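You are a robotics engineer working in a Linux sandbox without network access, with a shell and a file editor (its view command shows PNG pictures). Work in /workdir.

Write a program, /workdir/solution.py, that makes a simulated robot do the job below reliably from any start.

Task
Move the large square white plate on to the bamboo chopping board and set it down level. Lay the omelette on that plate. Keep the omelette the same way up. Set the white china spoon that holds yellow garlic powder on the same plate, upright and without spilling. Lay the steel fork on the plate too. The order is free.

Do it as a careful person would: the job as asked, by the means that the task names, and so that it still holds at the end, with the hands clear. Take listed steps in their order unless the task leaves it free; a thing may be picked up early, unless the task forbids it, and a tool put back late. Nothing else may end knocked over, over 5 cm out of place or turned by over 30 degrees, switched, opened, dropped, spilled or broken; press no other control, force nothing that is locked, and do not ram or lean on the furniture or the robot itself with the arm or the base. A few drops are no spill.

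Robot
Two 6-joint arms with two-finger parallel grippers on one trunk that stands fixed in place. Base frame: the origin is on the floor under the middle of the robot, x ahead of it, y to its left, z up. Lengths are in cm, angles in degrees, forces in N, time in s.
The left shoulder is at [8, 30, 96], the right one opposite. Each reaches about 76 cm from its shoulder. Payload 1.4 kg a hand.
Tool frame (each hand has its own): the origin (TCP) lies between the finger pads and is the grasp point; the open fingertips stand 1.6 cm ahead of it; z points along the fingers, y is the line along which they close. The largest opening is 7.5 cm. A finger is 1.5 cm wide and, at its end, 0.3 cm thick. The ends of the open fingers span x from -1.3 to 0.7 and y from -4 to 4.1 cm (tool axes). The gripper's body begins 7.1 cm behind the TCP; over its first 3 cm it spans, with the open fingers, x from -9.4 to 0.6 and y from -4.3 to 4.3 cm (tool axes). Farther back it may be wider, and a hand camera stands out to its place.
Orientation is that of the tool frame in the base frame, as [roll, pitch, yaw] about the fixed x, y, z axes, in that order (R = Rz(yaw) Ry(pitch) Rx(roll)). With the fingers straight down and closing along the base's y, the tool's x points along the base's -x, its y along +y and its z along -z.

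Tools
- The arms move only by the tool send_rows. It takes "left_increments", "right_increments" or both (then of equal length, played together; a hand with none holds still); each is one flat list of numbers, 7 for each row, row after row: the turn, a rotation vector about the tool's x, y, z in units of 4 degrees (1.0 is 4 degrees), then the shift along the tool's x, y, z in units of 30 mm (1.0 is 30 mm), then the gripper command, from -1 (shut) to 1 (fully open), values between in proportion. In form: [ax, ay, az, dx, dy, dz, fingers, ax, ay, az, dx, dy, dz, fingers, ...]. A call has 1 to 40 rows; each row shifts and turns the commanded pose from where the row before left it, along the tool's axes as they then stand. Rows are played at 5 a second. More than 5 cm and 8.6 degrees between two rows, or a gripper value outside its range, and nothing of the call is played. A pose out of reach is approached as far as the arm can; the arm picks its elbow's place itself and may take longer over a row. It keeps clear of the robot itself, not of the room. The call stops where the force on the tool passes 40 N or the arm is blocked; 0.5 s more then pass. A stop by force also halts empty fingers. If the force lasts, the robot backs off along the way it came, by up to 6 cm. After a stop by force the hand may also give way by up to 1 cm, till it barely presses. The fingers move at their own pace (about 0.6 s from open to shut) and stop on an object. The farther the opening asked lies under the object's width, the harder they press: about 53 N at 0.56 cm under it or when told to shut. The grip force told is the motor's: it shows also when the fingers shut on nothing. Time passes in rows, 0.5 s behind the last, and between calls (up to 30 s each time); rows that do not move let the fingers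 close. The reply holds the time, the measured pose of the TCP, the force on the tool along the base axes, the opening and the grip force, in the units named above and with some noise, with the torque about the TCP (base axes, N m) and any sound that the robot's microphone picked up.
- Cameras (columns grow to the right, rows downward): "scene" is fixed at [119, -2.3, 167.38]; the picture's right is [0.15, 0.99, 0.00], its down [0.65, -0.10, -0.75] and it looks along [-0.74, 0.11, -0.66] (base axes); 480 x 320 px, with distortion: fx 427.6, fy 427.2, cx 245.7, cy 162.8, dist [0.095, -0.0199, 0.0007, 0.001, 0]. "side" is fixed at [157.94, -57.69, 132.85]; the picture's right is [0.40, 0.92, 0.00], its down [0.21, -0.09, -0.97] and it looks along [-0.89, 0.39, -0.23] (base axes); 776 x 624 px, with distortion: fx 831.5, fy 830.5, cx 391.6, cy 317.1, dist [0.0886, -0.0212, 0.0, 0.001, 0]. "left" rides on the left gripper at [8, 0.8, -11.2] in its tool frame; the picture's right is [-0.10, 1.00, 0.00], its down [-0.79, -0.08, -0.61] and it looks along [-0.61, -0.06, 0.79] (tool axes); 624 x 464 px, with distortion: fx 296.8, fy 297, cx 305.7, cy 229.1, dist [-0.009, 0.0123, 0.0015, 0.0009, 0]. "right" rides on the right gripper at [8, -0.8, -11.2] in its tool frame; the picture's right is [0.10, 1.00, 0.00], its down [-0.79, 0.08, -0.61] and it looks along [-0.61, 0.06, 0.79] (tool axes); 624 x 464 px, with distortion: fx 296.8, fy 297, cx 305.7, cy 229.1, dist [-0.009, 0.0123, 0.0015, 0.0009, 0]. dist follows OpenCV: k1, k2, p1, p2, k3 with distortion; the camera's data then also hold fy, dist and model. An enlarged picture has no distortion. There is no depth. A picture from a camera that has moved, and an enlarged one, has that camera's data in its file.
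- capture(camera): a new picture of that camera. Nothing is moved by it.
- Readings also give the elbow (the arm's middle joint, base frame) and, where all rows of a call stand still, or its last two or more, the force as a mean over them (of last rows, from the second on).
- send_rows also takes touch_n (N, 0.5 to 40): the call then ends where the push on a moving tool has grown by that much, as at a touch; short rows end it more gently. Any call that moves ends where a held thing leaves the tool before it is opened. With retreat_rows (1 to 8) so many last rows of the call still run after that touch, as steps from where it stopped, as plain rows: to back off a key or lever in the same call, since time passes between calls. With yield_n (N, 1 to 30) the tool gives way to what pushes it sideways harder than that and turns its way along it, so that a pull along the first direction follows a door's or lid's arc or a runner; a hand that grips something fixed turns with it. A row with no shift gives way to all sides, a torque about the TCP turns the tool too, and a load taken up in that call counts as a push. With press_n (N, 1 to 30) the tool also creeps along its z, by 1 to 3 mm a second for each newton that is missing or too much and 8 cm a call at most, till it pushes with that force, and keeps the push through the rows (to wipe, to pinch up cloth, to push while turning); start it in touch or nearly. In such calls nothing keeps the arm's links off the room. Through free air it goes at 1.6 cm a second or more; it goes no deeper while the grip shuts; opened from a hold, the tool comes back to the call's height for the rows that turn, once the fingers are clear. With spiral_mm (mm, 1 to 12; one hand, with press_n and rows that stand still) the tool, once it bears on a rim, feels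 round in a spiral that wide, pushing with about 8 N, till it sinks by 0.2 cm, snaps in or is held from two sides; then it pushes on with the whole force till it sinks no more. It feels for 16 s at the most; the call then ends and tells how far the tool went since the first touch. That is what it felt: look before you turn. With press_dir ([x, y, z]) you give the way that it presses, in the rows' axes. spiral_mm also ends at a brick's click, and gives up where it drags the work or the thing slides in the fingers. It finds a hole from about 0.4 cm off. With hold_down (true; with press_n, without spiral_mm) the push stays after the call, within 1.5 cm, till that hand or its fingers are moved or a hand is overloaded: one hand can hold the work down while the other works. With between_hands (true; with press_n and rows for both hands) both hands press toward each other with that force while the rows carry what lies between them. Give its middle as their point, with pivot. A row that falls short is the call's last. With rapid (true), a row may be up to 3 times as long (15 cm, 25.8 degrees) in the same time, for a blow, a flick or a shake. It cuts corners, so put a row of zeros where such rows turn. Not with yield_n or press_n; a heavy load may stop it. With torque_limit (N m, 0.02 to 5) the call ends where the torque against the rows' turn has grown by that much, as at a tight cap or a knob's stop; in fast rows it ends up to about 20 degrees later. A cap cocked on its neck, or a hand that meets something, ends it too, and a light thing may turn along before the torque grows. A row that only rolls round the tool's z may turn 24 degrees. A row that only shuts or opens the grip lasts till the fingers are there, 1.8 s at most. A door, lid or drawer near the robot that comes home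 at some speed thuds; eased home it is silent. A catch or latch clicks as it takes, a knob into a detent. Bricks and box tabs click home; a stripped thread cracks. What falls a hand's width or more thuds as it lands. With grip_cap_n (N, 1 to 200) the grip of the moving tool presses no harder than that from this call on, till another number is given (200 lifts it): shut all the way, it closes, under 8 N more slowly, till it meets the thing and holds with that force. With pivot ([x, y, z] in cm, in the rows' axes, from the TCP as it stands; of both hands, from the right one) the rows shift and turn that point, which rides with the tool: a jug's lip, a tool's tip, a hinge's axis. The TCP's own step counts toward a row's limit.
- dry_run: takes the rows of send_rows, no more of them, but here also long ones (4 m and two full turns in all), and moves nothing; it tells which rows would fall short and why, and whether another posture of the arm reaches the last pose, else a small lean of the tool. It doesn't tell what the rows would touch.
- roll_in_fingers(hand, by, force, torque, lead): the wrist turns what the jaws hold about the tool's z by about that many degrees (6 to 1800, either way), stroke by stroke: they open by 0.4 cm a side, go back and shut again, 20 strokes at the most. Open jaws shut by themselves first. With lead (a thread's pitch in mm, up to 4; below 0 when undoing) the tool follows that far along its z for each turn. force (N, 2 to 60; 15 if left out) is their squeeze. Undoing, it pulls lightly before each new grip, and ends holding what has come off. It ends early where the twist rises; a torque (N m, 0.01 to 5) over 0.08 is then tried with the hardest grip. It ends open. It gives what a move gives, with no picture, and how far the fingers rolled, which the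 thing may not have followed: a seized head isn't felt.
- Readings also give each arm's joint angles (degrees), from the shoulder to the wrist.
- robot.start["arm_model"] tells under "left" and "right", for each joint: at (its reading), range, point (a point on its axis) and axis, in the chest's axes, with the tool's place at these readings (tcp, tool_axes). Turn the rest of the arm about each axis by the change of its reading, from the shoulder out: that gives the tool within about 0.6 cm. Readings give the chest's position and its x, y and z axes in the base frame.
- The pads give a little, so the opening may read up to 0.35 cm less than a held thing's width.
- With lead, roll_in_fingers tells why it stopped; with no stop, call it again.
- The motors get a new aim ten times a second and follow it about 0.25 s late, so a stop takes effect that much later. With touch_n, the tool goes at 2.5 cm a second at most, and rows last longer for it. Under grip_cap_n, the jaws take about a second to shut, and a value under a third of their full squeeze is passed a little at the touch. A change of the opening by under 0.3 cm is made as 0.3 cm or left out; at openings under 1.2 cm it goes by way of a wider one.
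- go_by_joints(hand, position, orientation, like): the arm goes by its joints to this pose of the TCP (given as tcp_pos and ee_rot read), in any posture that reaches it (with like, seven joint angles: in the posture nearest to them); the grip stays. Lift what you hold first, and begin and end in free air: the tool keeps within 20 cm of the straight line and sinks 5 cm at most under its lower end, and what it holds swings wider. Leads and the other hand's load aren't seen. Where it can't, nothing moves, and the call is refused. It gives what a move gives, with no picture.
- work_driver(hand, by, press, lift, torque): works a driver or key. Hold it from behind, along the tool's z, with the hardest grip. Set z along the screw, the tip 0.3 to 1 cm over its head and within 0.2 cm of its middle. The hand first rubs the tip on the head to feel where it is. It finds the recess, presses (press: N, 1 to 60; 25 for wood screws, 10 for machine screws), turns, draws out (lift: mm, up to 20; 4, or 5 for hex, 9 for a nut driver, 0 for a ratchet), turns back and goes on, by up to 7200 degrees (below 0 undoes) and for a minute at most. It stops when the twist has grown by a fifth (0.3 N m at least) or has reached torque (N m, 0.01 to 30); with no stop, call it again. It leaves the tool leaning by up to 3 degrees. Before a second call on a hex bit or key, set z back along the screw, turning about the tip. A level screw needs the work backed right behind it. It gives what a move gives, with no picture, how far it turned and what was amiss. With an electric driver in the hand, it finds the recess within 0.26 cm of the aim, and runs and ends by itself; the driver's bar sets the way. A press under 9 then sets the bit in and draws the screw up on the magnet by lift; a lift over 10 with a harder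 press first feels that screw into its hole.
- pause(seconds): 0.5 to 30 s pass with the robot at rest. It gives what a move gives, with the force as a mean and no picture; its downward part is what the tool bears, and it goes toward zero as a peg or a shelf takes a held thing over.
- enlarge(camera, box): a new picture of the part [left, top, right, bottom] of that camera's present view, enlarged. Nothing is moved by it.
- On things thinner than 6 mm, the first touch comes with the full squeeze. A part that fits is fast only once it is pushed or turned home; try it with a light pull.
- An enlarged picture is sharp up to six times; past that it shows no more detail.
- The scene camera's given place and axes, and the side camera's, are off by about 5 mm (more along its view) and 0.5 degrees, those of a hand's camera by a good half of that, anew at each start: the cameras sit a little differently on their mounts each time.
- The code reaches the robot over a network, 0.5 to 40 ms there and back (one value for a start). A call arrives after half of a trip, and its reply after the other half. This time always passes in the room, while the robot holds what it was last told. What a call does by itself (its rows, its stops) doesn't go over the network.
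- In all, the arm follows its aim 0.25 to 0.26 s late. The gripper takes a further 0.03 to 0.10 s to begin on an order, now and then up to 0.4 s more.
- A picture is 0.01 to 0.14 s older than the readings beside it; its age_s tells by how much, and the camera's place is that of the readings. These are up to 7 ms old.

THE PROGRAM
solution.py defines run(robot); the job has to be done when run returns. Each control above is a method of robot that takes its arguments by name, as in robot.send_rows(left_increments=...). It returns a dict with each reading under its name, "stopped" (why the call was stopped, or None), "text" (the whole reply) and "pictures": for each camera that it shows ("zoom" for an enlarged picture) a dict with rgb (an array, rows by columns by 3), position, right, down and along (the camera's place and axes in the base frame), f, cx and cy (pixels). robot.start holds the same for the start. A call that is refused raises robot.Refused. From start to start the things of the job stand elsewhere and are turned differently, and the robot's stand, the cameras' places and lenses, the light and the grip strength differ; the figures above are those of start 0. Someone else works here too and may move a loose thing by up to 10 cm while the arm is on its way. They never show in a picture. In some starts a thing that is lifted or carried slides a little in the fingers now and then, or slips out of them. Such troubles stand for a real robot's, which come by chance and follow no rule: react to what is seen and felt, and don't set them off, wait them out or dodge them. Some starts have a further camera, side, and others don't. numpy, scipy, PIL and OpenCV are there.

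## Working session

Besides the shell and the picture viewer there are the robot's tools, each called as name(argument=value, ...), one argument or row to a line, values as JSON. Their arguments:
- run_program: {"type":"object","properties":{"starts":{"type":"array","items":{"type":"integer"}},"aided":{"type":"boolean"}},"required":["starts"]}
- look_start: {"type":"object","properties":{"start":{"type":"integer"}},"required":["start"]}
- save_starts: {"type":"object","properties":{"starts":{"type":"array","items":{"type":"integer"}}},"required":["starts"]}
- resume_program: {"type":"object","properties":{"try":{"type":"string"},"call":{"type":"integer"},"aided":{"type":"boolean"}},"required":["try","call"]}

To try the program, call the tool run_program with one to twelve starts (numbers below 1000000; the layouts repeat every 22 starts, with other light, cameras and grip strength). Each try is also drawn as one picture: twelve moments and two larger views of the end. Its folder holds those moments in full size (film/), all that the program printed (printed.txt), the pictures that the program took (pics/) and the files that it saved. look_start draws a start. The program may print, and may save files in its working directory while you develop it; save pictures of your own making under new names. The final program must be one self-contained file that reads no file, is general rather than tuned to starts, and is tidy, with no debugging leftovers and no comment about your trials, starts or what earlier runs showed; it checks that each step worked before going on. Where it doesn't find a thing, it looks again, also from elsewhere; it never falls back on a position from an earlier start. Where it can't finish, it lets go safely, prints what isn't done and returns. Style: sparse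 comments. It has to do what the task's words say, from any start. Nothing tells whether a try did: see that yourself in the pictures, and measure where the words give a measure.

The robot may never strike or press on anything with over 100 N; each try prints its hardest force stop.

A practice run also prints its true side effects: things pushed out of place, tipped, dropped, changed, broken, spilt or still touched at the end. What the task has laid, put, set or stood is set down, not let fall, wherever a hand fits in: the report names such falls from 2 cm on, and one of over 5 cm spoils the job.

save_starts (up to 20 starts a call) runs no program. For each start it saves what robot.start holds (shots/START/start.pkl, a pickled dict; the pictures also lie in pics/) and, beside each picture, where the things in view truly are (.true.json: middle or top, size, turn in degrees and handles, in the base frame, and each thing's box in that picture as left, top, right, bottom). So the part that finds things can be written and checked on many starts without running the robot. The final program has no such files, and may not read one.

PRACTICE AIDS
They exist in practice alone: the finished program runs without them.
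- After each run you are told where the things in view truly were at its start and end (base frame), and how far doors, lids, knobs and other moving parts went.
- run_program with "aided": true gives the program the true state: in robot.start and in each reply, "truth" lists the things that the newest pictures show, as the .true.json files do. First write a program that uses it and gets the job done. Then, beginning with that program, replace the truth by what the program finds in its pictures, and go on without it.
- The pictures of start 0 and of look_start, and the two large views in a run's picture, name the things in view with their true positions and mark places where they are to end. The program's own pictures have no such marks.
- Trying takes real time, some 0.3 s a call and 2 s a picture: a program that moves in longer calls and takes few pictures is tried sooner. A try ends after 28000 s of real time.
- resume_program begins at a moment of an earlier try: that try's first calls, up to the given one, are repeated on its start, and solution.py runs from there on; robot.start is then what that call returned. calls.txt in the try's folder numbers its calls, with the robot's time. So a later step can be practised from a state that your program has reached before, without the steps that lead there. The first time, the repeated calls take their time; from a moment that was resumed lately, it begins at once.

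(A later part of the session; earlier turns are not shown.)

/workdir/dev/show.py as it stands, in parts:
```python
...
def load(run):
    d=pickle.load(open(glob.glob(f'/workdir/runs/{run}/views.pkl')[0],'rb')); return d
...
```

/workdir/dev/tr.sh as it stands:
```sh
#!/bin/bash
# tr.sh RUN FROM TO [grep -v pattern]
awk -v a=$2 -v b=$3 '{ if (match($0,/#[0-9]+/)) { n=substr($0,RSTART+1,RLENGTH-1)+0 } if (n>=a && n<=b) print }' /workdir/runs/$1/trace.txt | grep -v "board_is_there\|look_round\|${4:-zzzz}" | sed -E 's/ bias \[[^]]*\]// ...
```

run_program(
  starts=[85,67,90,56,57,58,60,61,62,63,64,1],
  aided=true,
)

```text
start 85: the program ran to its end; ended at 363 s after 227 calls; force stops 0; side effects: none; picture: runs/018_start85/film.png
truly, at the start (base frame, cm): square dinner plate middle [50.0, -12.0, 93.1], turned -90.0 degrees; chopping board top [50.7, 10.5, 91.7], turned 0.0 degrees; omelette middle [46.5, 33.0, 91.0]; china garlic spoon middle [54.8, 28.7, 91.4], turned 168.0 degrees; fork middle [43.4, 39.2, 91.1], turned -180.0 degrees; bamboo chopping board middle [49.0, 13.0, 90.9], turned 0.0 degrees; kitchen scale tare button middle [39.4, -17.5, 91.9], slid to -0.0 (shut 0.0, open 0.2); kitchen scale middle [48.0, -12.0, 90.9], turned -90.0 degrees
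truly, at the end (base frame, cm): square dinner plate middle [49.3, 11.5, 93.0], turned -89.0 degrees; chopping board top [50.7, 10.5, 91.7], turned 0.0 degrees; omelette middle [46.4, 7.6, 93.6]; china garlic spoon middle [52.5, 15.0, 93.9], turned 157.0 degrees; fork middle [49.8, 11.6, 94.1], turned 156.0 degrees; kitchen scale tare button middle [39.4, -17.5, 91.9], slid to -0.0 (shut 0.0, open 0.2); kitchen scale middle [48.0, -12.0, 90.9], turned -90.0 degrees; bamboo chopping board middle [49.0, 13.0, 90.9], turned 0.0 degrees
truly, parts that move: kitchen scale tare button slides from 0 (shut) to 2 (open) mm: -0 at the start, -0 to -0 on the way, -0 at the end; top right island drawer slides from 0 (shut) to 475 (open) mm: 0 at the start, 0 to 0 on the way, 0 at the end; second right island drawer slides from 0 (shut) to 475 (open) mm: 0 at the start, 0 to 0 on the way, 0 at the end; island cupboard door turns from 0 (shut) to 108 (open) degrees: 0 at the start, 0 to 0 on the way, 0 at the end
#82 DROP !! omelette 14/33 [([46.6, 22.0, 95.1], None, None)]
#82 lay . omelette !! Stopped left the tool
#150 DROP !! fork 10/36 [([44.5, 33.8, 91.1], 176.0, 0)]
#150 lay . fork !! Stopped left the tool
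real 862

start 67: the program ran to its end; ended at 351 s after 197 calls; force stops 0; side effects: none; picture: runs/018_start67/film.png
truly, at the start (base frame, cm): square dinner plate middle [55.0, -22.0, 93.1], turned -90.0 degrees; chopping board top [55.7, 0.5, 91.7], turned 0.0 degrees; omelette middle [51.5, 23.0, 91.0]; china garlic spoon middle [58.8, 29.0, 91.4], turned 113.0 degrees; fork middle [41.5, 28.7, 91.1], turned -78.0 degrees; kitchen scale middle [53.0, -22.0, 90.9], turned -90.0 degrees; top right island drawer middle [62.7, -28.0, 77.9], slid to 0.0 (shut 0.0, open 47.5); bamboo chopping board middle [54.0, 3.0, 90.9], turned 0.0 degrees; island cupboard door middle [42.9, 29.9, 51.0], turned to 0.0 degrees (shut 0.0, open 108.0); second right island drawer middle [62.7, -28.0, 63.5], slid to 0.0 (shut 0.0, open 47.5)
truly, at the end (base frame, cm): square dinner plate middle [54.2, 1.7, 93.0], turned -76.0 degrees; chopping board top [55.7, 0.5, 91.7], turned 0.0 degrees; omelette middle [52.9, -2.3, 93.5]; china garlic spoon middle [58.3, 6.1, 94.0], turned 169.0 degrees; fork middle [54.8, 2.8, 94.1], turned -39.0 degrees; kitchen scale tare button middle [44.4, -27.5, 91.9], slid to -0.0 (shut 0.0, open 0.2); kitchen scale middle [53.0, -22.0, 90.9], turned -90.0 degrees
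truly, parts that move: top right island drawer slides from 0 (shut) to 475 (open) mm: 0 at the start, 0 to 0 on the way, 0 at the end; island cupboard door turns from 0 (shut) to 108 (open) degrees: 0 at the start, 0 to 0 on the way, 0 at the end; second right island drawer slides from 0 (shut) to 475 (open) mm: 0 at the start, 0 to 0 on the way, 0 at the end; kitchen scale tare button slides from 0 (shut) to 2 (open) mm: -0 at the start, -0 to -0 on the way, -0 at the end
#84 DROP !! omelette 9/33 [([52.6, 19.2, 91.0], None, None)]
#84 lay . omelette !! Stopped left the tool
real 846

start 90: the program ran to its end; ended at 462 s after 267 calls; force stops 0; side effects: none; picture: runs/018_start90/film.png
truly, at the start (base frame, cm): square dinner plate middle [50.0, -12.0, 93.1], turned -90.0 degrees; chopping board top [50.7, 10.5, 91.7], turned 0.0 degrees; omelette middle [46.5, 33.0, 91.0]; china garlic spoon middle [54.1, 41.5, 91.4], turned 93.0 degrees; fork middle [38.3, 38.6, 91.1], turned -132.0 degrees; bamboo chopping board middle [49.0, 13.0, 90.9], turned 0.0 degrees; kitchen scale tare button middle [39.4, -17.5, 91.9], slid to -0.0 (shut 0.0, open 0.2); kitchen scale middle [48.0, -12.0, 90.9], turned -90.0 degrees
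truly, at the end (base frame, cm): square dinner plate middle [49.6, 11.0, 93.0], turned -93.0 degrees; chopping board top [50.7, 10.5, 91.7], turned 0.0 degrees; omelette middle [48.8, 6.5, 93.7]; china garlic spoon middle [51.1, 15.6, 93.9], turned -31.0 degrees; fork middle [49.7, 11.3, 94.1], turned 155.0 degrees; kitchen scale tare button middle [39.4, -17.5, 91.9], slid to -0.0 (shut 0.0, open 0.2); kitchen scale middle [48.0, -12.0, 90.9], turned -90.0 degrees; bamboo chopping board middle [49.0, 13.0, 90.9], turned 0.0 degrees
truly, parts that move: kitchen scale tare button slides from 0 (shut) to 2 (open) mm: -0 at the start, -0 to -0 on the way, -0 at the end; top right island drawer slides from 0 (shut) to 475 (open) mm: 0 at the start, 0 to 0 on the way, 0 at the end; second right island drawer slides from 0 (shut) to 475 (open) mm: 0 at the start, 0 to 0 on the way, 0 at the end; island cupboard door turns from 0 (shut) to 108 (open) degrees: 0 at the start, 0 to 0 on the way, 0 at the end
e, None)]
#87 lay . omelette !! Stopped left the tool
#154 DROP !! fork 14/38 [([41.8, 30.4, 91.1], -153.0, 0)]
#154 lay . fork !! Stopped left the tool
#191 DROP !! fork 21/30 [([49.8, 16.1, 94.6], 161.0, 7)]
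#191 lay . fork !! Stopped left the tool
real 1044

start 56: the program ran to its end; ended at 316 s after 186 calls; force stops 0; side effects: none; picture: runs/018_start56/film.png
truly, at the start (base frame, cm): square dinner plate middle [50.0, -22.0, 93.1], turned -90.0 degrees; chopping board top [50.7, 0.5, 91.7], turned 0.0 degrees; omelette middle [46.5, 23.0, 91.0]; china garlic spoon middle [56.9, 20.2, 91.4], turned -170.0 degrees; fork middle [43.2, 34.4, 91.1], turned 64.0 degrees; kitchen scale tare button middle [39.4, -27.5, 91.9], slid to -0.0 (shut 0.0, open 0.2); bamboo chopping board middle [49.0, 3.0, 90.9], turned 0.0 degrees; kitchen scale middle [48.0, -22.0, 90.9], turned -90.0 degrees
truly, at the end (base frame, cm): square dinner plate middle [49.0, 1.6, 93.0], turned -77.0 degrees; chopping board top [50.7, 0.5, 91.7], turned 0.0 degrees; omelette middle [45.6, -1.3, 93.6]; china garlic spoon middle [50.5, 3.7, 93.9], turned 90.0 degrees; fork middle [48.2, 1.8, 94.0], turned -32.0 degrees; kitchen scale tare button middle [39.4, -27.5, 91.9], slid to -0.0 (shut 0.0, open 0.2); kitchen scale middle [48.0, -22.0, 90.9], turned -90.0 degrees
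truly, parts that move: kitchen scale tare button slides from 0 (shut) to 2 (open) mm: -0 at the start, -0 to -0 on the way, -0 at the end; top right island drawer slides from 0 (shut) to 475 (open) mm: 0 at the start, 0 to 0 on the way, 0 at the end; second right island drawer slides from 0 (shut) to 475 (open) mm: 0 at the start, 0 to 0 on the way, 0 at the end
#150 DROP !! spoon 17/20 [([53.2, 5.9, 94.0], 146.0, 14)]
#150 lay . spoon !! Stopped left the tool
#176 lay . spoon !! Lost the spoon is not in the fingers
real 705

start 57: the program ran to its end; ended at 360 s after 210 calls; force stops 0; side effects: none; picture: runs/018_start57/film.png
truly, at the start (base frame, cm): square dinner plate middle [50.0, -12.0, 93.1], turned -90.0 degrees; chopping board top [50.7, 10.5, 91.7], turned 0.0 degrees; omelette middle [46.5, 33.0, 91.0]; china garlic spoon middle [50.6, 43.3, 91.4], turned -153.0 degrees; fork middle [37.2, 40.0, 91.1], turned -97.0 degrees; bamboo chopping board middle [49.0, 13.0, 90.9], turned 0.0 degrees; kitchen scale tare button middle [39.4, -17.5, 91.9], slid to -0.0 (shut 0.0, open 0.2); kitchen scale middle [48.0, -12.0, 90.9], turned -90.0 degrees
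truly, at the end (base frame, cm): square dinner plate middle [49.7, 11.5, 93.0], turned -89.0 degrees; chopping board top [50.7, 10.5, 91.7], turned 0.0 degrees; omelette middle [49.1, 7.0, 93.6]; china garlic spoon middle [51.6, 15.3, 93.9], turned 153.0 degrees; fork middle [50.3, 11.6, 94.1], turned 157.0 degrees; kitchen scale tare button middle [39.4, -17.5, 91.9], slid to -0.0 (shut 0.0, open 0.2); kitchen scale middle [48.0, -12.0, 90.9], turned -90.0 degrees; bamboo chopping board middle [49.0, 13.0, 90.9], turned 0.0 degrees
truly, parts that move: kitchen scale tare button slides from 0 (shut) to 2 (open) mm: -0 at the start, -0 to -0 on the way, -0 at the end; top right island drawer slides from 0 (shut) to 475 (open) mm: 0 at the start, 0 to 0 on the way, 0 at the end; second right island drawer slides from 0 (shut) to 475 (open) mm: 0 at the start, 0 to 0 on the way, 0 at the end; island cupboard door turns from 0 (shut) to 108 (open) degrees: 0 at the start, 0 to 0 on the way, 0 at the end
#106 lay . fork !! Lost the fork has been moved
#165 DROP !! spoon 27/35 [([52.2, 15.5, 93.8], 128.0, 10)]
#165 lay . spoon !! Stopped left the tool
real 853

start 58: the program ran to its end; ended at 310 s after 183 calls; force stops 0; side effects: none; picture: runs/018_start58/film.png
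truly, at the start (base frame, cm): square dinner plate middle [50.0, -12.0, 93.1], turned -90.0 degrees; chopping board top [50.7, 10.5, 91.7], turned 0.0 degrees; omelette middle [46.5, 33.0, 91.0]; china garlic spoon middle [54.7, 43.5, 91.4], turned -128.0 degrees; fork middle [39.5, 36.7, 91.1], turned 61.0 degrees; bamboo chopping board middle [49.0, 13.0, 90.9], turned 0.0 degrees; kitchen scale tare button middle [39.4, -17.5, 91.9], slid to -0.0 (shut 0.0, open 0.2); kitchen scale middle [48.0, -12.0, 90.9], turned -90.0 degrees
truly, at the end (base frame, cm): square dinner plate middle [49.3, 11.6, 93.0], turned -89.0 degrees; chopping board top [50.7, 10.5, 91.7], turned 0.0 degrees; omelette middle [48.4, 7.2, 93.6]; china garlic spoon middle [53.9, 15.0, 93.9], turned 173.0 degrees; fork middle [49.0, 12.2, 94.1], turned -24.0 degrees; kitchen scale tare button middle [39.4, -17.5, 91.9], slid to -0.0 (shut 0.0, open 0.2); bamboo chopping board middle [49.0, 13.0, 90.9], turned 0.0 degrees; kitchen scale middle [48.0, -12.0, 90.9], turned -90.0 degrees
truly, parts that move: kitchen scale tare button slides from 0 (shut) to 2 (open) mm: -0 at the start, -0 to -0 on the way, -0 at the end; top right island drawer slides from 0 (shut) to 475 (open) mm: 0 at the start, 0 to 0 on the way, 0 at the end; second right island drawer slides from 0 (shut) to 475 (open) mm: 0 at the start, 0 to 0 on the way, 0 at the end; island cupboard door turns from 0 (shut) to 108 (open) degrees: 0 at the start, 0 to 0 on the way, 0 at the end
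#147 DROP !! spoon 25/34 [([52.2, 15.5, 93.9], 155.0, 1)]
#147 lay . spoon !! Stopped left the tool
#173 lay . spoon !! Lost the spoon is not in the fingers
real 679

start 60: the program ran to its end; ended at 372 s after 227 calls; force stops 0; side effects: none; picture: runs/018_start60/film.png
truly, at the start (base frame, cm): square dinner plate middle [50.0, -12.0, 93.1], turned -90.0 degrees; chopping board top [50.7, 10.5, 91.7], turned 0.0 degrees; omelette middle [46.5, 33.0, 91.0]; china garlic spoon middle [57.2, 42.0, 91.4], turned -117.0 degrees; fork middle [43.0, 48.3, 91.1], turned -107.0 degrees; bamboo chopping board middle [49.0, 13.0, 90.9], turned 0.0 degrees; kitchen scale tare button middle [39.4, -17.5, 91.9], slid to -0.0 (shut 0.0, open 0.2); kitchen scale middle [48.0, -12.0, 90.9], turned -90.0 degrees
truly, at the end (base frame, cm): square dinner plate middle [49.5, 11.5, 93.0], turned -89.0 degrees; chopping board top [50.7, 10.5, 91.7], turned 0.0 degrees; omelette middle [48.6, 7.0, 93.6]; china garlic spoon middle [53.2, 15.4, 93.9], turned 169.0 degrees; fork middle [49.1, 12.2, 94.2], turned 154.0 degrees; kitchen scale tare button middle [39.4, -17.5, 91.9], slid to -0.0 (shut 0.0, open 0.2); bamboo chopping board middle [49.0, 13.0, 90.9], turned 0.0 degrees; kitchen scale middle [48.0, -12.0, 90.9], turned -90.0 degrees
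truly, parts that move: kitchen scale tare button slides from 0 (shut) to 2 (open) mm: -0 at the start, -0 to -0 on the way, -0 at the end; top right island drawer slides from 0 (shut) to 475 (open) mm: 0 at the start, 0 to 0 on the way, 0 at the end; second right island drawer slides from 0 (shut) to 475 (open) mm: 0 at the start, 0 to 0 on the way, 0 at the end; island cupboard door turns from 0 (shut) to 108 (open) degrees: 0 at the start, 0 to 0 on the way, 0 at the end
pose is now the measured one
#182 glide left (49.57 15.81 96.56 y123) 0.70 !! Stopped stopped in row 4 (left hand): the held thing left the
#182 lay . spoon !! Stopped stopped in row 4 (left hand): the held thing left the tool; the commanded pose is 
real 872

start 61: the program ran to its end; ended at 326 s after 192 calls; force stops 0; side effects: none; picture: runs/018_start61/film.png
truly, at the start (base frame, cm): square dinner plate middle [55.0, -7.0, 93.1], turned -90.0 degrees; chopping board top [55.7, 15.5, 91.7], turned 0.0 degrees; omelette middle [51.5, 38.0, 91.0]; china garlic spoon middle [56.2, 46.8, 91.4], turned -156.0 degrees; fork middle [42.8, 50.3, 91.1], turned -95.0 degrees; kitchen scale tare button middle [44.4, -12.5, 91.9], slid to -0.0 (shut 0.0, open 0.2); bamboo chopping board middle [54.0, 18.0, 90.9], turned 0.0 degrees; kitchen scale middle [53.0, -7.0, 90.9], turned -90.0 degrees; top right island drawer middle [62.7, -13.0, 77.9], slid to 0.0 (shut 0.0, open 47.5); island cupboard door middle [42.9, 44.9, 51.0], turned to 0.0 degrees (shut 0.0, open 108.0); second right island drawer middle [62.7, -13.0, 63.5], slid to 0.0 (shut 0.0, open 47.5)
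truly, at the end (base frame, cm): square dinner plate middle [53.7, 16.8, 93.0], turned -93.0 degrees; chopping board top [55.7, 15.5, 91.7], turned 0.0 degrees; omelette middle [52.1, 12.5, 93.6]; china garlic spoon middle [56.5, 20.0, 93.9], turned 163.0 degrees; fork middle [54.2, 16.9, 94.1], turned 165.0 degrees; kitchen scale tare button middle [44.4, -12.5, 91.9], slid to -0.0 (shut 0.0, open 0.2); bamboo chopping board middle [54.0, 18.0, 90.9], turned 0.0 degrees; kitchen scale middle [53.0, -7.0, 90.9], turned -90.0 degrees
truly, parts that move: kitchen scale tare button slides from 0 (shut) to 2 (open) mm: -0 at the start, -0 to -0 on the way, -0 at the end; top right island drawer slides from 0 (shut) to 475 (open) mm: 0 at the start, 0 to 0 on the way, 0 at the end; island cupboard door turns from 0 (shut) to 108 (open) degrees: 0 at the start, 0 to 0 on the way, 0 at the end; second right island drawer slides from 0 (shut) to 475 (open) mm: 0 at the start, 0 to 0 on the way, 0 at the end
#52 DROP !! plate 8/26 [([54.9, -1.3, 94.2], -89.0, 9)]
#52 move_plate . !! Stopped left the tool
real 701

start 62: the program ran to its end; ended at 433 s after 259 calls; force stops 0; side effects: none; picture: runs/018_start62/film.png
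truly, at the start (base frame, cm): square dinner plate middle [50.0, -12.0, 93.1], turned -90.0 degrees; chopping board top [50.7, 10.5, 91.7], turned 0.0 degrees; omelette middle [46.5, 33.0, 91.0]; china garlic spoon middle [58.0, 32.1, 91.4], turned -93.0 degrees; fork middle [37.9, 46.8, 91.1], turned -90.0 degrees; bamboo chopping board middle [49.0, 13.0, 90.9], turned 0.0 degrees; kitchen scale tare button middle [39.4, -17.5, 91.9], slid to -0.0 (shut 0.0, open 0.2); kitchen scale middle [48.0, -12.0, 90.9], turned -90.0 degrees
truly, at the end (base frame, cm): square dinner plate middle [48.2, 11.5, 93.0], turned -87.0 degrees; chopping board top [50.7, 10.5, 91.7], turned 0.0 degrees; omelette middle [47.1, 7.0, 93.6]; china garlic spoon middle [48.6, 15.6, 93.9], turned -9.0 degrees; fork middle [48.3, 11.5, 94.1], turned 157.0 degrees; kitchen scale tare button middle [39.4, -17.5, 91.9], slid to -0.0 (shut 0.0, open 0.2); kitchen scale middle [48.0, -12.0, 90.9], turned -90.0 degrees; bamboo chopping board middle [49.0, 13.0, 90.9], turned 0.0 degrees
truly, parts that move: kitchen scale tare button slides from 0 (shut) to 2 (open) mm: -0 at the start, -0 to -0 on the way, -0 at the end; top right island drawer slides from 0 (shut) to 475 (open) mm: 0 at the start, 0 to 0 on the way, 0 at the end; second right island drawer slides from 0 (shut) to 475 (open) mm: 0 at the start, 0 to 0 on the way, 0 at the end; island cupboard door turns from 0 (shut) to 108 (open) degrees: 0 at the start, 0 to 0 on the way, 0 at the end
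8/26 [([50.0, -6.3, 94.0], -90.0, 8)]
#51 move_plate . !! Stopped left the tool
#171 lay . spoon !! Lost the spoon is not in the fingers
#193 lay . spoon !! Lost the spoon is not in the fingers
#216 lay . spoon !! Lost the spoon is not in the fingers
real 1143

start 63: the program ran to its end; ended at 296 s after 188 calls; force stops 0; side effects: none; picture: runs/018_start63/film.png
truly, at the start (base frame, cm): square dinner plate middle [50.0, -12.0, 93.1], turned -90.0 degrees; chopping board top [50.7, 10.5, 91.7], turned 0.0 degrees; omelette middle [46.5, 33.0, 91.0]; china garlic spoon middle [54.8, 28.7, 91.4], turned 168.0 degrees; fork middle [43.4, 39.2, 91.1], turned -180.0 degrees; bamboo chopping board middle [49.0, 13.0, 90.9], turned 0.0 degrees; kitchen scale tare button middle [39.4, -17.5, 91.9], slid to -0.0 (shut 0.0, open 0.2); kitchen scale middle [48.0, -12.0, 90.9], turned -90.0 degrees
truly, at the end (base frame, cm): square dinner plate middle [47.9, 11.7, 93.0], turned -87.0 degrees; chopping board top [50.7, 10.5, 91.7], turned 0.0 degrees; omelette middle [46.0, 7.5, 93.6]; china garlic spoon middle [50.4, 15.3, 93.9], turned 156.0 degrees; fork middle [47.5, 12.4, 94.2], turned 155.0 degrees; kitchen scale tare button middle [39.4, -17.5, 91.9], slid to -0.0 (shut 0.0, open 0.2); kitchen scale middle [48.0, -12.0, 90.9], turned -90.0 degrees; bamboo chopping board middle [49.0, 13.0, 90.9], turned 0.0 degrees
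truly, parts that move: kitchen scale tare button slides from 0 (shut) to 2 (open) mm: -0 at the start, -0 to -0 on the way, -0 at the end; top right island drawer slides from 0 (shut) to 475 (open) mm: 0 at the start, 0 to 0 on the way, 0 at the end; second right island drawer slides from 0 (shut) to 475 (open) mm: 0 at the start, 0 to 0 on the way, 0 at the end; island cupboard door turns from 0 (shut) to 108 (open) degrees: 0 at the start, 0 to 0 on the way, 0 at the end
#51 DROP !! plate 7/26 [([49.9, -7.2, 94.3], -89.0, 10)]
#51 move_plate . !! Stopped left the tool
real 671

start 64: the program ran to its end; ended at 315 s after 186 calls; force stops 0; side effects: none; picture: runs/018_start64/film.png
truly, at the start (base frame, cm): square dinner plate middle [50.0, -12.0, 93.1], turned -90.0 degrees; chopping board top [50.7, 10.5, 91.7], turned 0.0 degrees; omelette middle [46.5, 33.0, 91.0]; china garlic spoon middle [56.3, 32.0, 91.4], turned -147.0 degrees; fork middle [44.8, 45.5, 91.1], turned 12.0 degrees; bamboo chopping board middle [49.0, 13.0, 90.9], turned 0.0 degrees; kitchen scale tare button middle [39.4, -17.5, 91.9], slid to -0.0 (shut 0.0, open 0.2); kitchen scale middle [48.0, -12.0, 90.9], turned -90.0 degrees
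truly, at the end (base frame, cm): square dinner plate middle [49.7, 11.2, 93.0], turned -89.0 degrees; chopping board top [50.7, 10.5, 91.7], turned 0.0 degrees; omelette middle [48.6, 6.9, 93.6]; china garlic spoon middle [52.7, 14.9, 93.9], turned 155.0 degrees; fork middle [49.9, 11.8, 94.1], turned -24.0 degrees; kitchen scale tare button middle [39.4, -17.5, 91.9], slid to -0.0 (shut 0.0, open 0.2); kitchen scale middle [48.0, -12.0, 90.9], turned -90.0 degrees; bamboo chopping board middle [49.0, 13.0, 90.9], turned 0.0 degrees
truly, parts that move: kitchen scale tare button slides from 0 (shut) to 2 (open) mm: -0 at the start, -0 to -0 on the way, -0 at the end; top right island drawer slides from 0 (shut) to 475 (open) mm: 0 at the start, 0 to 0 on the way, 0 at the end; second right island drawer slides from 0 (shut) to 475 (open) mm: 0 at the start, 0 to 0 on the way, 0 at the end; island cupboard door turns from 0 (shut) to 108 (open) degrees: 0 at the start, 0 to 0 on the way, 0 at the end

real 635

start 1: the program ran to its end; ended at 336 s after 187 calls; force stops 0; side effects: none; picture: runs/018_start1/film.png
truly, at the start (base frame, cm): square dinner plate middle [55.0, -22.0, 93.1], turned -90.0 degrees; chopping board top [55.7, 0.5, 91.7], turned 0.0 degrees; omelette middle [51.5, 23.0, 91.0]; china garlic spoon middle [58.8, 29.0, 91.4], turned 113.0 degrees; fork middle [41.5, 28.7, 91.1], turned -78.0 degrees; kitchen scale middle [53.0, -22.0, 90.9], turned -90.0 degrees; top right island drawer middle [62.7, -28.0, 77.9], slid to 0.0 (shut 0.0, open 47.5); bamboo chopping board middle [54.0, 3.0, 90.9], turned 0.0 degrees; island cupboard door middle [42.9, 29.9, 51.0], turned to 0.0 degrees (shut 0.0, open 108.0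); second right island drawer middle [62.7, -28.0, 63.5], slid to 0.0 (shut 0.0, open 47.5)
truly, at the end (base frame, cm): square dinner plate middle [54.2, 1.6, 93.0], turned -90.0 degrees; chopping board top [55.7, 0.5, 91.7], turned 0.0 degrees; omelette middle [50.8, -1.6, 93.6]; china garlic spoon middle [58.8, 4.8, 93.9], turned 153.0 degrees; fork middle [54.6, 2.9, 94.1], turned -31.0 degrees; kitchen scale tare button middle [44.4, -27.5, 91.9], slid to -0.0 (shut 0.0, open 0.2); kitchen scale middle [53.0, -22.0, 90.9], turned -90.0 degrees
truly, parts that move: top right island drawer slides from 0 (shut) to 475 (open) mm: 0 at the start, 0 to 0 on the way, 0 at the end; island cupboard door turns from 0 (shut) to 108 (open) degrees: 0 at the start, 0 to 0 on the way, 0 at the end; second right island drawer slides from 0 (shut) to 475 (open) mm: 0 at the start, 0 to 0 on the way, 0 at the end; kitchen scale tare button slides from 0 (shut) to 2 (open) mm: -0 at the start, -0 to -0 on the way, -0 at the end

real 682
```

```bash
cd /workdir && W=135 dev/tr.sh 018_start62 158 260 "travel\|find plate\|find fork\|find omelette\|laying_plan\|seek\|next_thing" | head -100
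```

```text
#159 find spoon 1v (57.20 30.00 90.00 y-86) score 0.36 off [ 0.22 -0.32 0. ] 7
#160 grip (7.5,) o=7.51 f=0.0 z=105.13
#164 find spoon 2v (56.96 30.40 90.00 y-88) score 0.27 off [-0.02 0.08 0. ] 5
#164 close_in . spoon -> plan m=-0.63 lean=35 bank=0 hold=(-0.38 -0.22 1.88 y-150) place=(49.46 15.44 92.85 y-24)
#165 grip (6.0,) o=5.99 f=0.1 z=97.49
#165 aim (56.96 30.40 90.00 y-88)
#166 glide miss [-1.46 -0.53 -0.17] [-0.8 1.1 -0.1] z=94.52 F=[-6.4, -1.6, -1.7] o=5.99
#168 find spoon 2v (56.88 30.48 90.00 y-85) score 0.21 off [-0.1 0.16 0. ] 8
#168 aim (56.72 30.88 90.00 y-85)
 TRUE #169 spoon [58.7, 32.7, 91.2] yaw -87.0 tilt 37
#169 glide miss [-0.98 -0.61 -0.68] [-0.5 1.2 -0.5] z=91.91 F=[0.9, 0.4, 0.8] o=5.99
 TRUE #170 spoon [58.8, 32.9, 91.2] yaw -86.0 tilt 37
#170 glide miss [-0.87 -0.23 0.01] [-0.3 0.3 0. ] z=91.90 F=[-2.3, -1.3, 0.0] o=5.99
#170 lower miss [-0.87 -0.23 0.01] [-0.3 0.3 0. ] z=91.90 F=[-2.3, -1.3, 0.0] o=5.99
 TRUE #171 spoon [57.9, 33.2, 91.5] yaw -67.0 tilt 6
#171 grip (0, 15) o=0.38 f=20.2 z=92.15
#171 lay . spoon !! Lost the spoon is not in the fingers
 TRUE #172 spoon [57.7, 33.1, 91.4] yaw -67.0 tilt 0
#172 grip (5.0,) o=5.02 f=0.1 z=91.85
 TRUE #173 spoon [57.3, 33.1, 91.4] yaw -67.0 tilt 0
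#173 glide miss [-1.2 -0.11 -1.6 ] [-0.3 2. 0.1] z=92.85 F=[-0.5, -0.2, -2.0] o=5.02
#174 glide miss [-1.28 0.22 -0.92] [-0.1 1.7 0.2] z=96.68 F=[3.4, 0.2, -0.3] o=5.02
#174 let_go .
#181 find spoon 1v (57.04 31.20 90.00 y-67) score 0.27 off [-0.04 -0.26 0. ] -0
#182 grip (7.5,) o=7.51 f=0.1 z=105.00
#186 find spoon 2v (57.04 31.52 90.00 y-69) score 0.24 off [-0.04 0.06 0. ] -2
#186 close_in . spoon -> plan m=-0.27 lean=35 bank=0 hold=(-0.44 -0.08 1.88 y-170) place=(49.46 15.44 92.96 y-24)
#187 grip (6.0,) o=5.99 f=0.2 z=97.14
#187 aim (57.04 31.52 90.00 y-69)
#188 glide miss [-1.43 -0.51 -0.35] [-0.6 1.6 0.8] z=94.33 F=[-6.1, -1.2, -1.7] o=5.99
#190 find spoon 2v (57.04 31.60 90.00 y-67) score 0.21 off [-0.04 0.14 0. ] -0
#190 aim (56.96 31.92 90.00 y-67)
 TRUE #191 spoon [57.7, 33.2, 91.4] yaw -67.0 tilt 0
#191 glide miss [-1.34 -0.6 -0.51] [-0.2 1.4 -0.4] z=91.97 F=[-4.2, -1.2, -0.4] o=5.99
 TRUE #192 spoon [57.9, 33.5, 91.5] yaw -65.0 tilt 2
#192 glide miss [-1.14 -0.24 0.08] [-0.4 0.3 0. ] z=91.86 F=[-6.5, -2.0, -0.5] o=5.99
#192 lower miss [-1.14 -0.24 0.08] [-0.4 0.3 0. ] z=91.86 F=[-6.5, -2.0, -0.5] o=5.99
 TRUE #193 spoon [57.6, 33.4, 91.5] yaw -48.0 tilt 4
#193 grip (0, 15) o=0.43 f=15.9 z=92.06
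#193 lay . spoon !! Lost the spoon is not in the fingers
 TRUE #194 spoon [57.5, 33.4, 91.4] yaw -48.0 tilt 0
#194 grip (5.0,) o=5.02 f=0.0 z=91.94
 TRUE #195 spoon [56.8, 33.3, 91.4] yaw -48.0 tilt 0
#195 glide miss [-1.4 -0.16 -1.21] [-0.3 2. 0.2] z=93.33 F=[-2.0, -0.8, -1.9] o=5.02
#196 glide miss [-1.4 0.08 -1.15] [-0.7 2. 0.4] z=96.35 F=[-2.6, -2.1, -1.5] o=5.02
#196 let_go .
#203 find spoon 1v (57.08 31.80 90.00 y-50) score 0.28 off [-0. -0.18 0. ] -2
#204 grip (7.5,) o=7.51 f=0.1 z=104.94
#208 find spoon 2v (57.00 32.04 90.00 y-50) score 0.31 off [-0.08 0.06 0. ] -2
#208 close_in . spoon -> plan m=-0.17 lean=30 bank=0 hold=(-0.39 0.00 1.91 y180) place=(49.57 15.33 92.98 y-24)
#209 grip (6.0,) o=6.02 f=0.0 z=97.57
#209 aim (57.00 32.04 90.00 y-50)
#210 glide miss [-1.46 -0.48 -0.28] [-0.6 1.1 0.8] z=94.43 F=[-6.6, -0.7, -1.9] o=6.02
#212 find spoon 2v (57.08 32.20 90.00 y-50) score 0.27 off [-0. 0.22 0. ] -2
#212 aim (56.92 32.36 90.00 y-50)
 TRUE #213 spoon [57.2, 33.7, 91.5] yaw -50.0 tilt 6
#213 glide miss [-1.27 -0.36 -0.01] [-0.2 0.7 -0. ] z=92.40 F=[-5.8, -1.2, 0.1] o=6.02
 TRUE #214 spoon [57.4, 33.8, 91.4] yaw -50.0 tilt 1
#214 glide miss [-1.19 -0.34 0.17] [-0.4 0.6 -0.2] z=91.88 F=[-9.0, -3.2, -0.4] o=6.02
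 TRUE #215 spoon [57.4, 33.8, 91.5] yaw -50.0 tilt 1
#215 lower miss [-1.18 -0.33 0.16] [-0.4 0.5 -0.2] z=91.87 F=[-7.1, -1.6, 0.3] o=6.02
 TRUE #216 spoon [57.5, 33.8, 91.6] yaw -37.0 tilt 9
#216 grip (0, 15) o=0.38 f=17.1 z=92.26
#216 lay . spoon !! Lost the spoon is not in the fingers
 TRUE #217 spoon [57.9, 34.0, 91.4] yaw -39.0 tilt 0
#217 grip (5.0,) o=5.02 f=0.0 z=91.85
 TRUE #218 spoon [56.8, 33.9, 91.4] yaw -40.0 tilt 2
#218 glide miss [-1.37 -0.23 -1.5 ] [-0.5 2. -0.3] z=92.95 F=[-0.8, 0.7, -1.6] o=5.02
#219 glide miss [-1.52 0.2 -1.17] [-0.2 1.7 -0. ] z=96.66 F=[-1.8, -1.2, 0.5] o=5.02
#219 let_go .
 TRUE #221 spoon [56.8, 33.9, 91.4] yaw -40.0 tilt 1
#226 find spoon 1v (57.16 32.60 90.00 y-42) score 0.36 off [-0.1 -0.16 0.1 ] -2
#227 grip (7.5,) o=7.51 f=0.1 z=104.95
#231 find spoon 2v (57.32 32.76 90.00 y-40) score 0.32 off [ 0.06 -0. 0.1 ] 0
#231 close_in . spoon -> plan m=-0.16 lean=25 bank=0 hold=(-0.34 -0.06 1.92 y-170) place=(49.46 15.44 92.95 y-24)
#232 grip (6.0,) o=6.05 f=0.0 z=97.60
#232 aim (57.32 32.76 90.00 y-40)
 TRUE #233 spoon [56.8, 33.9, 91.4] yaw -40.0 tilt 0
#233 glide miss [-1.42 -0.48 -0.23] [-0.4 1. 0.7] z=94.49 F=[-4.5, 0.0, -0.9] o=6.05
#235 find spoon 2v (57.16 32.68 90.00 y-42) score 0.23 off [-0.1 -0.08 0. ] -2
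#235 aim (57.08 33.16 90.00 y-42)
 TRUE #236 spoon [57.1, 33.2, 91.4] yaw -35.0 tilt 0
#236 glide miss [-1.51 -0.32 -0.2 ] [-0.2 1.2 0.2] z=92.23 F=[-5.2, -0.8, -0.7] o=6.05
#237 glide miss [-1.22 -0.31 -0.15] [-0.1 0.6 0.1] z=91.58 F=[0.0, 0.1, 0.4] o=6.05
#237 lower miss [-1.22 -0.31 -0.15] [-0.1 0.6 0.1] z=91.58 F=[0.0, 0.1, 0.4] o=6.05
 TRUE #238 spoon [56.8, 32.7, 91.5] yaw -35.0 tilt 2
#238 grip (0, 15) o=3.67 f=13.2 z=91.53
#240 find spoon 2v (56.92 32.36 90.00 y-34) score 0.17 off [-0.43 0.67 0.1 ] 1
#240 look_at_hold (-1.49 -0.03 1.53 y-178)
 TRUE #241 spoon [55.4, 32.5, 91.8] yaw -35.0 tilt 3
#241 glide miss [-1.37 -0.19 -1.02] [-0.2 1.7 -0. ] z=91.92 F=[-2.2, 0.1, -2.8] o=3.67
#242 settle miss [-1.38 -0.09 -1.02] [-0.2 1.7 -0. ] z=91.92 F=[1.1, 0.4, -0.1] o=3.67
 TRUE #243 spoon [48.1, 15.9, 97.3] yaw -15.0 tilt 1
#245 follow_plate . . -> False
#245 find spoon 2v (48.82 15.38 95.95 y-19) score 0.24 off [-0.07 -0.08 0.15] -4
#245 look_at_hold (-1.84 0.15 1.52 y-173)
 TRUE #246 spoon [48.2, 15.9, 97.8] yaw -10.0 tilt 2
#246 glide miss [-0.44 0.35 0.42] [ 0.3 -0.3 0. ] z=97.89 F=[-2.0, 0.3, -2.9] o=3.67
 TRUE #247 spoon [48.3, 15.8, 96.5] yaw -10.0 tilt 3
#247 glide miss [-0.34 0.05 1.06] [-0.3 -1. 0.3] z=96.61 F=[-2.4, 0.5, 0.5] o=3.67
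```

```bash
cd /workdir && for s in 56 58; do W=135 dev/tr.sh 018_start$s 147 190 "travel\|find plate\|find fork\|find omelette\|laying_plan\|seek\|next_thing\|glide" | head -40; echo; done
```

```text
 TRUE #147 spoon [56.9, 20.5, 95.8] yaw -171.0 tilt 0
 TRUE #148 spoon [53.3, 6.5, 96.8] yaw 148.0 tilt 1
 TRUE #149 spoon [53.2, 5.9, 94.0] yaw 146.0 tilt 14
#150 DROP !! spoon 17/20 [([53.2, 5.9, 94.0], 146.0, 14)]
#150 lay . spoon !! Stopped left the tool
#151 grip (0.0,) o=0.06 f=0.0 z=97.19
#152 grip (5.0,) o=4.98 f=0.0 z=97.19
#154 let_go .
#163 find spoon 3v (51.52 6.80 92.90 y146) score 0.31 off [0.21 0.02 1.1 ] -1
#164 find spoon 1v (51.64 6.88 92.92 y144) score 0.33 off [0.33 0.1 1.12] -2
#165 grip (7.5,) o=7.47 f=0.0 z=105.05
#169 find spoon 2v (51.40 6.88 92.92 y139) score 0.28 off [0.09 0.1 1.12] -7
#169 close_in . spoon -> plan m=-0.31 lean=25 bank=-0 hold=(0.34 -0.23 2.26 y-0) place=(51.12 5.90 92.94 y146)
#170 grip (6.0,) o=5.97 f=0.1 z=100.71
#170 aim (51.40 6.88 92.92 y139)
#173 find spoon 2v (51.40 6.64 92.90 y144) score 0.32 off [ 0.09 -0.14 1.1 ] -2
#173 aim (51.16 7.04 92.95 y141)
#175 lower miss [-0.05 -0.07 -0.19] [ 0.2 0.4 -0.2] z=94.95 F=[0.9, -0.7, 1.2] o=5.97
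 TRUE #176 spoon [50.5, 3.6, 93.9] yaw 90.0 tilt 3
 TRUE #176 fork [48.2, 1.8, 94.0] yaw -32.0 tilt 4
#176 grip (0, 15) o=0.51 f=18.2 z=94.96
#176 lay . spoon !! Lost the spoon is not in the fingers
 TRUE #177 spoon [50.5, 3.7, 93.9] yaw 90.0 tilt 0
#177 grip (5.0,) o=4.98 f=0.0 z=94.87
#179 let_go .
#186 find spoon 1v (50.60 5.36 92.80 y88) score 0.32 off [ 0.49 -0.01 0.4 ] -2

#147 DROP !! spoon 25/34 [([52.2, 15.5, 93.9], 155.0, 1)]
#147 lay . spoon !! Stopped left the tool
#148 grip (0.0,) o=0.0 f=0.1 z=96.81
#149 grip (5.0,) o=5.01 f=0.0 z=96.77
#151 let_go .
#160 find spoon 3v (49.92 16.40 92.80 y152) score 0.36 off [0.22 0.29 0.4 ] -3
#161 find spoon 1v (49.92 16.40 92.80 y153) score 0.38 off [0.22 0.29 0.4 ] -2
#162 grip (7.5,) o=7.5 f=0.1 z=105.28
#166 find spoon 2v (49.44 16.40 92.80 y154) score 0.32 off [-0.26 0.29 0.4 ] -0
#166 close_in . spoon -> plan m=-1.03 lean=25 bank=0 hold=(0.34 -0.06 2.67 y-10) place=(49.71 15.78 92.80 y156)
#167 grip (6.0,) o=5.99 f=0.0 z=101.24
#167 aim (49.44 16.40 92.80 y154)
#170 find spoon 2v (49.52 16.40 92.80 y154) score 0.29 off [-0.18 0.29 0.4 ] -0
#170 aim (49.04 16.56 92.80 y154)
#172 lower miss [-0.11 -0.03 -0.19] [0.2 0.1 0. ] z=95.19 F=[5.5, -0.6, 0.7] o=5.99
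 TRUE #173 spoon [53.9, 15.0, 93.9] yaw 173.0 tilt 0
#173 grip (0, 15) o=0.03 f=0.1 z=95.21
#173 lay . spoon !! Lost the spoon is not in the fingers
#174 grip (5.0,) o=5.01 f=0.1 z=95.22
#176 let_go .
#181 find spoon 1v (51.52 15.28 92.80 y171) score 0.40 off [0.28 0.22 0.4 ] -2
```

```bash
cd /workdir && grep -n "miss" runs/018_start62/trace.txt | awk -F'#' '{split($2,a," "); if (a[1]>=95 && a[1]<=200) print $2}' | sed -E 's/ +/ /g; s/F=.*//' | cut -c1-130; grep calibrate runs/018_start62/trace.txt; python3 - <<'EOF'
import pickle,numpy as np
L=pickle.load(open('/workdir/runs/018_start62/calls.pkl','rb'))
for i in (161,164,165,168,169,172,173,240,241,242):
    n,k,r=L[i]
    print(i+1,n,r.get('left_joint angles'),r.get('left_tcp_pos'))
print(L[165][2]['text'])
EOF
```

```text
98 glide miss [ 0.07 -0.38 0.38] [-0.3 -1.2 0.6] z=95.11 bias [-2.1 4. -4. 2.47 -3.69 1.3 ] 
101 glide miss [-0.24 -0.19 0.28] [-0.2 -0.1 -0. ] z=92.90 bias [-1.85 4. -4. 2.21 -3.79 1.31] 
102 glide miss [-0.11 0.03 0.27] [-0.1 -0.4 0.3] z=92.20 bias [-1.85 4. -4. 2.21 -3.79 1.31] 
103 lower miss [-0.12 0.11 -0.07] [-0.1 -0.4 0.4] z=91.86 bias [-1.85 4. -4. 2.21 -3.79 1.31] 
107 glide miss [-0.62 0.2 -0.6 ] [-0.1 1. 0.3] z=94.33 bias [-1.86 4. -4. 2.42 -3.79 1.31] 
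108 settle miss [-0.62 0.12 -0.44] [0. 1.1 0.3] z=94.50 bias [-1.91 4. -4. 2.3 -3.78 1.31] 
112 glide miss [-0.48 0.43 1.1 ] [-0.2 -1.5 0.1] z=100.58 bias [-1.08 4. -4. 3.65 -1.46 1.63] 
113 glide miss [-0.42 0.34 1.03] [-0.2 -0.6 0.1] z=96.82 bias [-1.08 4. -4. 3.22 -1.38 1.63] 
114 glide miss [-0.31 0.26 1.13] [-0.2 -0.6 0.1] z=96.22 bias [-1.08 4. -4. 3.22 -1.38 1.63] 
115 lower miss [-0.22 0.16 0.9 ] [-0.4 -0.8 0. ] z=95.98 bias [-1.08 4. -4. 3.22 -1.38 1.63] 
117 glide miss [-0.24 0.24 0.66] [-0.3 -0.5 0. ] z=99.03 bias [-1.08 4. -4. 3.22 -1.38 1.63] 
118 glide miss [-0.29 0.52 0.04] [-0.2 0.1 0.3] z=101.83 bias [-1.36 4. -4. 3.82 -1.43 1.6 ] 
120 travel miss [-1.75 0.52 0.05] [-3.2 1.4 0.1] z=105.05 bias [-4. 4. -3.72 0.96 -4. -3.32] 
128 travel miss [ 0.17 -0.58 -0.87] [-0.8 -1. 1.7] z=96.87 bias [-3.8 4. -4. 2.48 -4. -1.37] 
132 glide miss [-0.36 -0.74 -1.15] [-1. 0.6 0.4] z=93.58 bias [-3.28 4. -4. 3.46 -4. -0.52] 
135 glide miss [-0.82 -0.6 -0.88] [-1.5 1.7 0.1] z=91.77 bias [-3.19 3.8 -4. 3.09 -4. -0.38] 
136 glide miss [-0.87 -0.66 -0.44] [-1.6 1.8 -0.1] z=91.52 bias [-3.19 3.8 -4. 3.09 -4. -0.38] 
136 lower miss [-0.87 -0.66 -0.44] [-1.6 1.8 -0.1] z=91.52 bias [-3.19 3.8 -4. 3.09 -4. -0.38] 
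140 glide miss [-0.87 -0.48 -1.06] [-1.2 2. -0. ] z=91.87 bias [-3.18 3.49 -4. 3.06 -4. -0.38] 
141 settle miss [-0.68 -0.29 -0.8 ] [-1. 1.6 0. ] z=92.13 bias [-3.19 3.16 -4. 3.03 -4. -0.39] 
146 glide miss [-0.39 0.1 1.26] [-0.6 -1.8 0.4] z=100.95 bias [-1.32 4. -4. 2.99 -1.85 1.64] 
147 glide miss [-0.19 -0.01 1.1 ] [-0.5 -1.1 -0.1] z=96.85 bias [-1.29 4. -4. 2.75 -1.85 1.64] 
148 glide miss [-0.15 -0.03 1.11] [-0.5 -1.2 -0.1] z=96.16 bias [-1.29 4. -4. 2.75 -1.85 1.64] 
149 lower miss [-0.08 -0.05 0.84] [-0.5 -1.2 -0.1] z=95.89 bias [-1.29 4. -4. 2.75 -1.85 1.64] 
151 glide miss [-0.19 0.16 0.44] [-0. -0.3 0. ] z=98.88 bias [-1.29 4. -4. 2.75 -1.85 1.64] 
152 glide miss [-0.4 0.29 0.66] [-0.5 -0.6 0.1] z=102.36 bias [-1.31 4. -4. 2.91 -1.91 1.63] 
154 travel miss [-1.37 0.57 0.15] [-2.3 0.6 0.2] z=105.15 bias [-4. 4. -3.73 0.86 -2.07 -0.51] 
162 travel miss [-0.28 -1.86 0.11] [-1.8 -1.6 -0.5] z=97.45 bias [-2.71 4. -4. 4. -3.41 0.98] 
166 glide miss [-1.46 -0.53 -0.17] [-0.8 1.1 -0.1] z=94.52 bias [-2.53 4. -4. 4. -3.88 1.22] 
169 glide miss [-0.98 -0.61 -0.68] [-0.5 1.2 -0.5] z=91.91 bias [-2.08 4. -4. 4. -4. 1.31] 
170 glide miss [-0.87 -0.23 0.01] [-0.3 0.3 0. ] z=91.90 bias [-2.08 4. -4. 4. -4. 1.31] 
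170 lower miss [-0.87 -0.23 0.01] [-0.3 0.3 0. ] z=91.90 bias [-2.08 4. -4. 4. -4. 1.31] 
173 glide miss [-1.2 -0.11 -1.6 ] [-0.3 2. 0.1] z=92.85 bias [-2.08 4. -4. 4. -4. 1.31] 
174 glide miss [-1.28 0.22 -0.92] [-0.1 1.7 0.2] z=96.68 bias [-2.36 4. -4. 4. -3.96 1. ] 
176 travel miss [-1.89 0.52 0.02] [-1.4 2.1 -0.2] z=105.02 bias [-4. 4. -3.92 1.17 -4. -3.07] 
184 travel miss [-0.55 -1.39 -0.05] [-0.7 -0.2 1.9] z=97.29 bias [-2.76 4. -4. 4. -3.82 0.15] 
188 glide miss [-1.43 -0.51 -0.35] [-0.6 1.6 0.8] z=94.33 bias [-2.55 4. -4. 4. -3.87 1.23] 
191 glide miss [-1.34 -0.6 -0.51] [-0.2 1.4 -0.4] z=91.97 bias [-2.08 4. -4. 4. -3.87 1.23] 
192 glide miss [-1.14 -0.24 0.08] [-0.4 0.3 0. ] z=91.86 bias [-2.08 4. -4. 4. -3.87 1.23] 
192 lower miss [-1.14 -0.24 0.08] [-0.4 0.3 0. ] z=91.86 bias [-2.08 4. -4. 4. -3.87 1.23] 
195 glide miss [-1.4 -0.16 -1.21] [-0.3 2. 0.2] z=93.33 bias [-2.08 4. -4. 4. -3.87 1.23] 
196 glide miss [-1.4 0.08 -1.15] [-0.7 2. 0.4] z=96.35 bias [-2.39 4. -4. 4. -4. 1.17] 
198 travel miss [-2.06 0.76 0.02] [-1.4 1.9 -0.2] z=105.02 bias [-4. 4. -4. 1.16 -4. -3.85] 
#27 calibrate left [ 0.09 -0.14  1.35  1.21 -1.21 -0.53 -0.03 -0.2  -0.2  -0.22 -0.93  0.03  0.02 -0.31 -0.24 -0.25  0.18] [0.21, 0.43, 0.28, 0.43, 0.34, 0.34, 0.55] t=35.5
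162 send_rows [-6.6, 41.0, 0.0, 52.0, 66.1, 56.0, -58.8] [56.67, 29.65, 98.11]
165 send_rows [-6.7, 41.1, 0.0, 51.7, 66.1, 55.6, -59.0] [56.76, 29.62, 98.15]
166 send_rows [-6.6, 42.5, 0.0, 55.1, 64.9, 57.0, -60.7] [56.25, 29.97, 95.13]
169 send_rows [-6.9, 41.9, 0.0, 62.2, 57.2, 58.0, -57.9] [56.5, 30.38, 92.53]
170 send_rows [-7.2, 41.2, 0.0, 63.6, 55.5, 58.2, -57.8] [56.62, 30.77, 92.53]
173 send_rows [-7.4, 40.1, 0.0, 62.8, 58.7, 58.5, -57.6] [55.68, 30.89, 93.46]
174 send_rows [-9.7, 38.6, 0.0, 56.7, 67.1, 57.9, -60.1] [54.69, 32.61, 97.29]
241 send_rows [-5.6, 41.2, 0.0, 61.6, 57.5, 74.1, -35.4] [55.35, 32.74, 92.45]
242 send_rows [-5.7, 41.2, 0.0, 61.6, 57.5, 74.1, -35.4] [55.34, 32.84, 92.45]
243 send_rows [19.3, 24.4, 0.0, 75.9, 54.4, 92.1, 5.7] [47.96, 15.5, 97.96]
time: 280.9
left_tcp_pos: [56.25, 29.97, 95.13]
left_ee_rot: [179.5, 36.9, 120.5]
left_wrist_force: [-6.4, -1.6, -1.7]
left_ft_torque: [-0.01, 0.02, 0.01]
left_opening: 5.99
left_grasp_force: 0.1
left_joint angles: [-6.6, 42.5, 0.0, 55.1, 64.9, 57.0, -60.7]
left_elbow: [25.69, 32.32, 115.49]
right_tcp_pos: [21.23, -35.12, 105.18]
right_ee_rot: [-179.6, 19.8, 162.2]
right_wrist_force: [-0.3, 0.2, 0.5]
right_ft_torque: [0.01, 0.02, 0.05]
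right_opening: 7.51
right_grasp_force: 0.2
right_joint angles: [-18.2, -29.5, 0.0, 109.2, 80.5, 90.2, -0.4]
right_elbow: [-4.39, -26.59, 119.0]
left joints allow a turn about the tool's z of: [50.0, -180.0]
chest position: [-0.01, -0.01, 96.0]
chest axes: [[1.0, 0.0, 0.0], [0.0, 1.0, 0.0], [0.0, 0.0, 1.0]]
```

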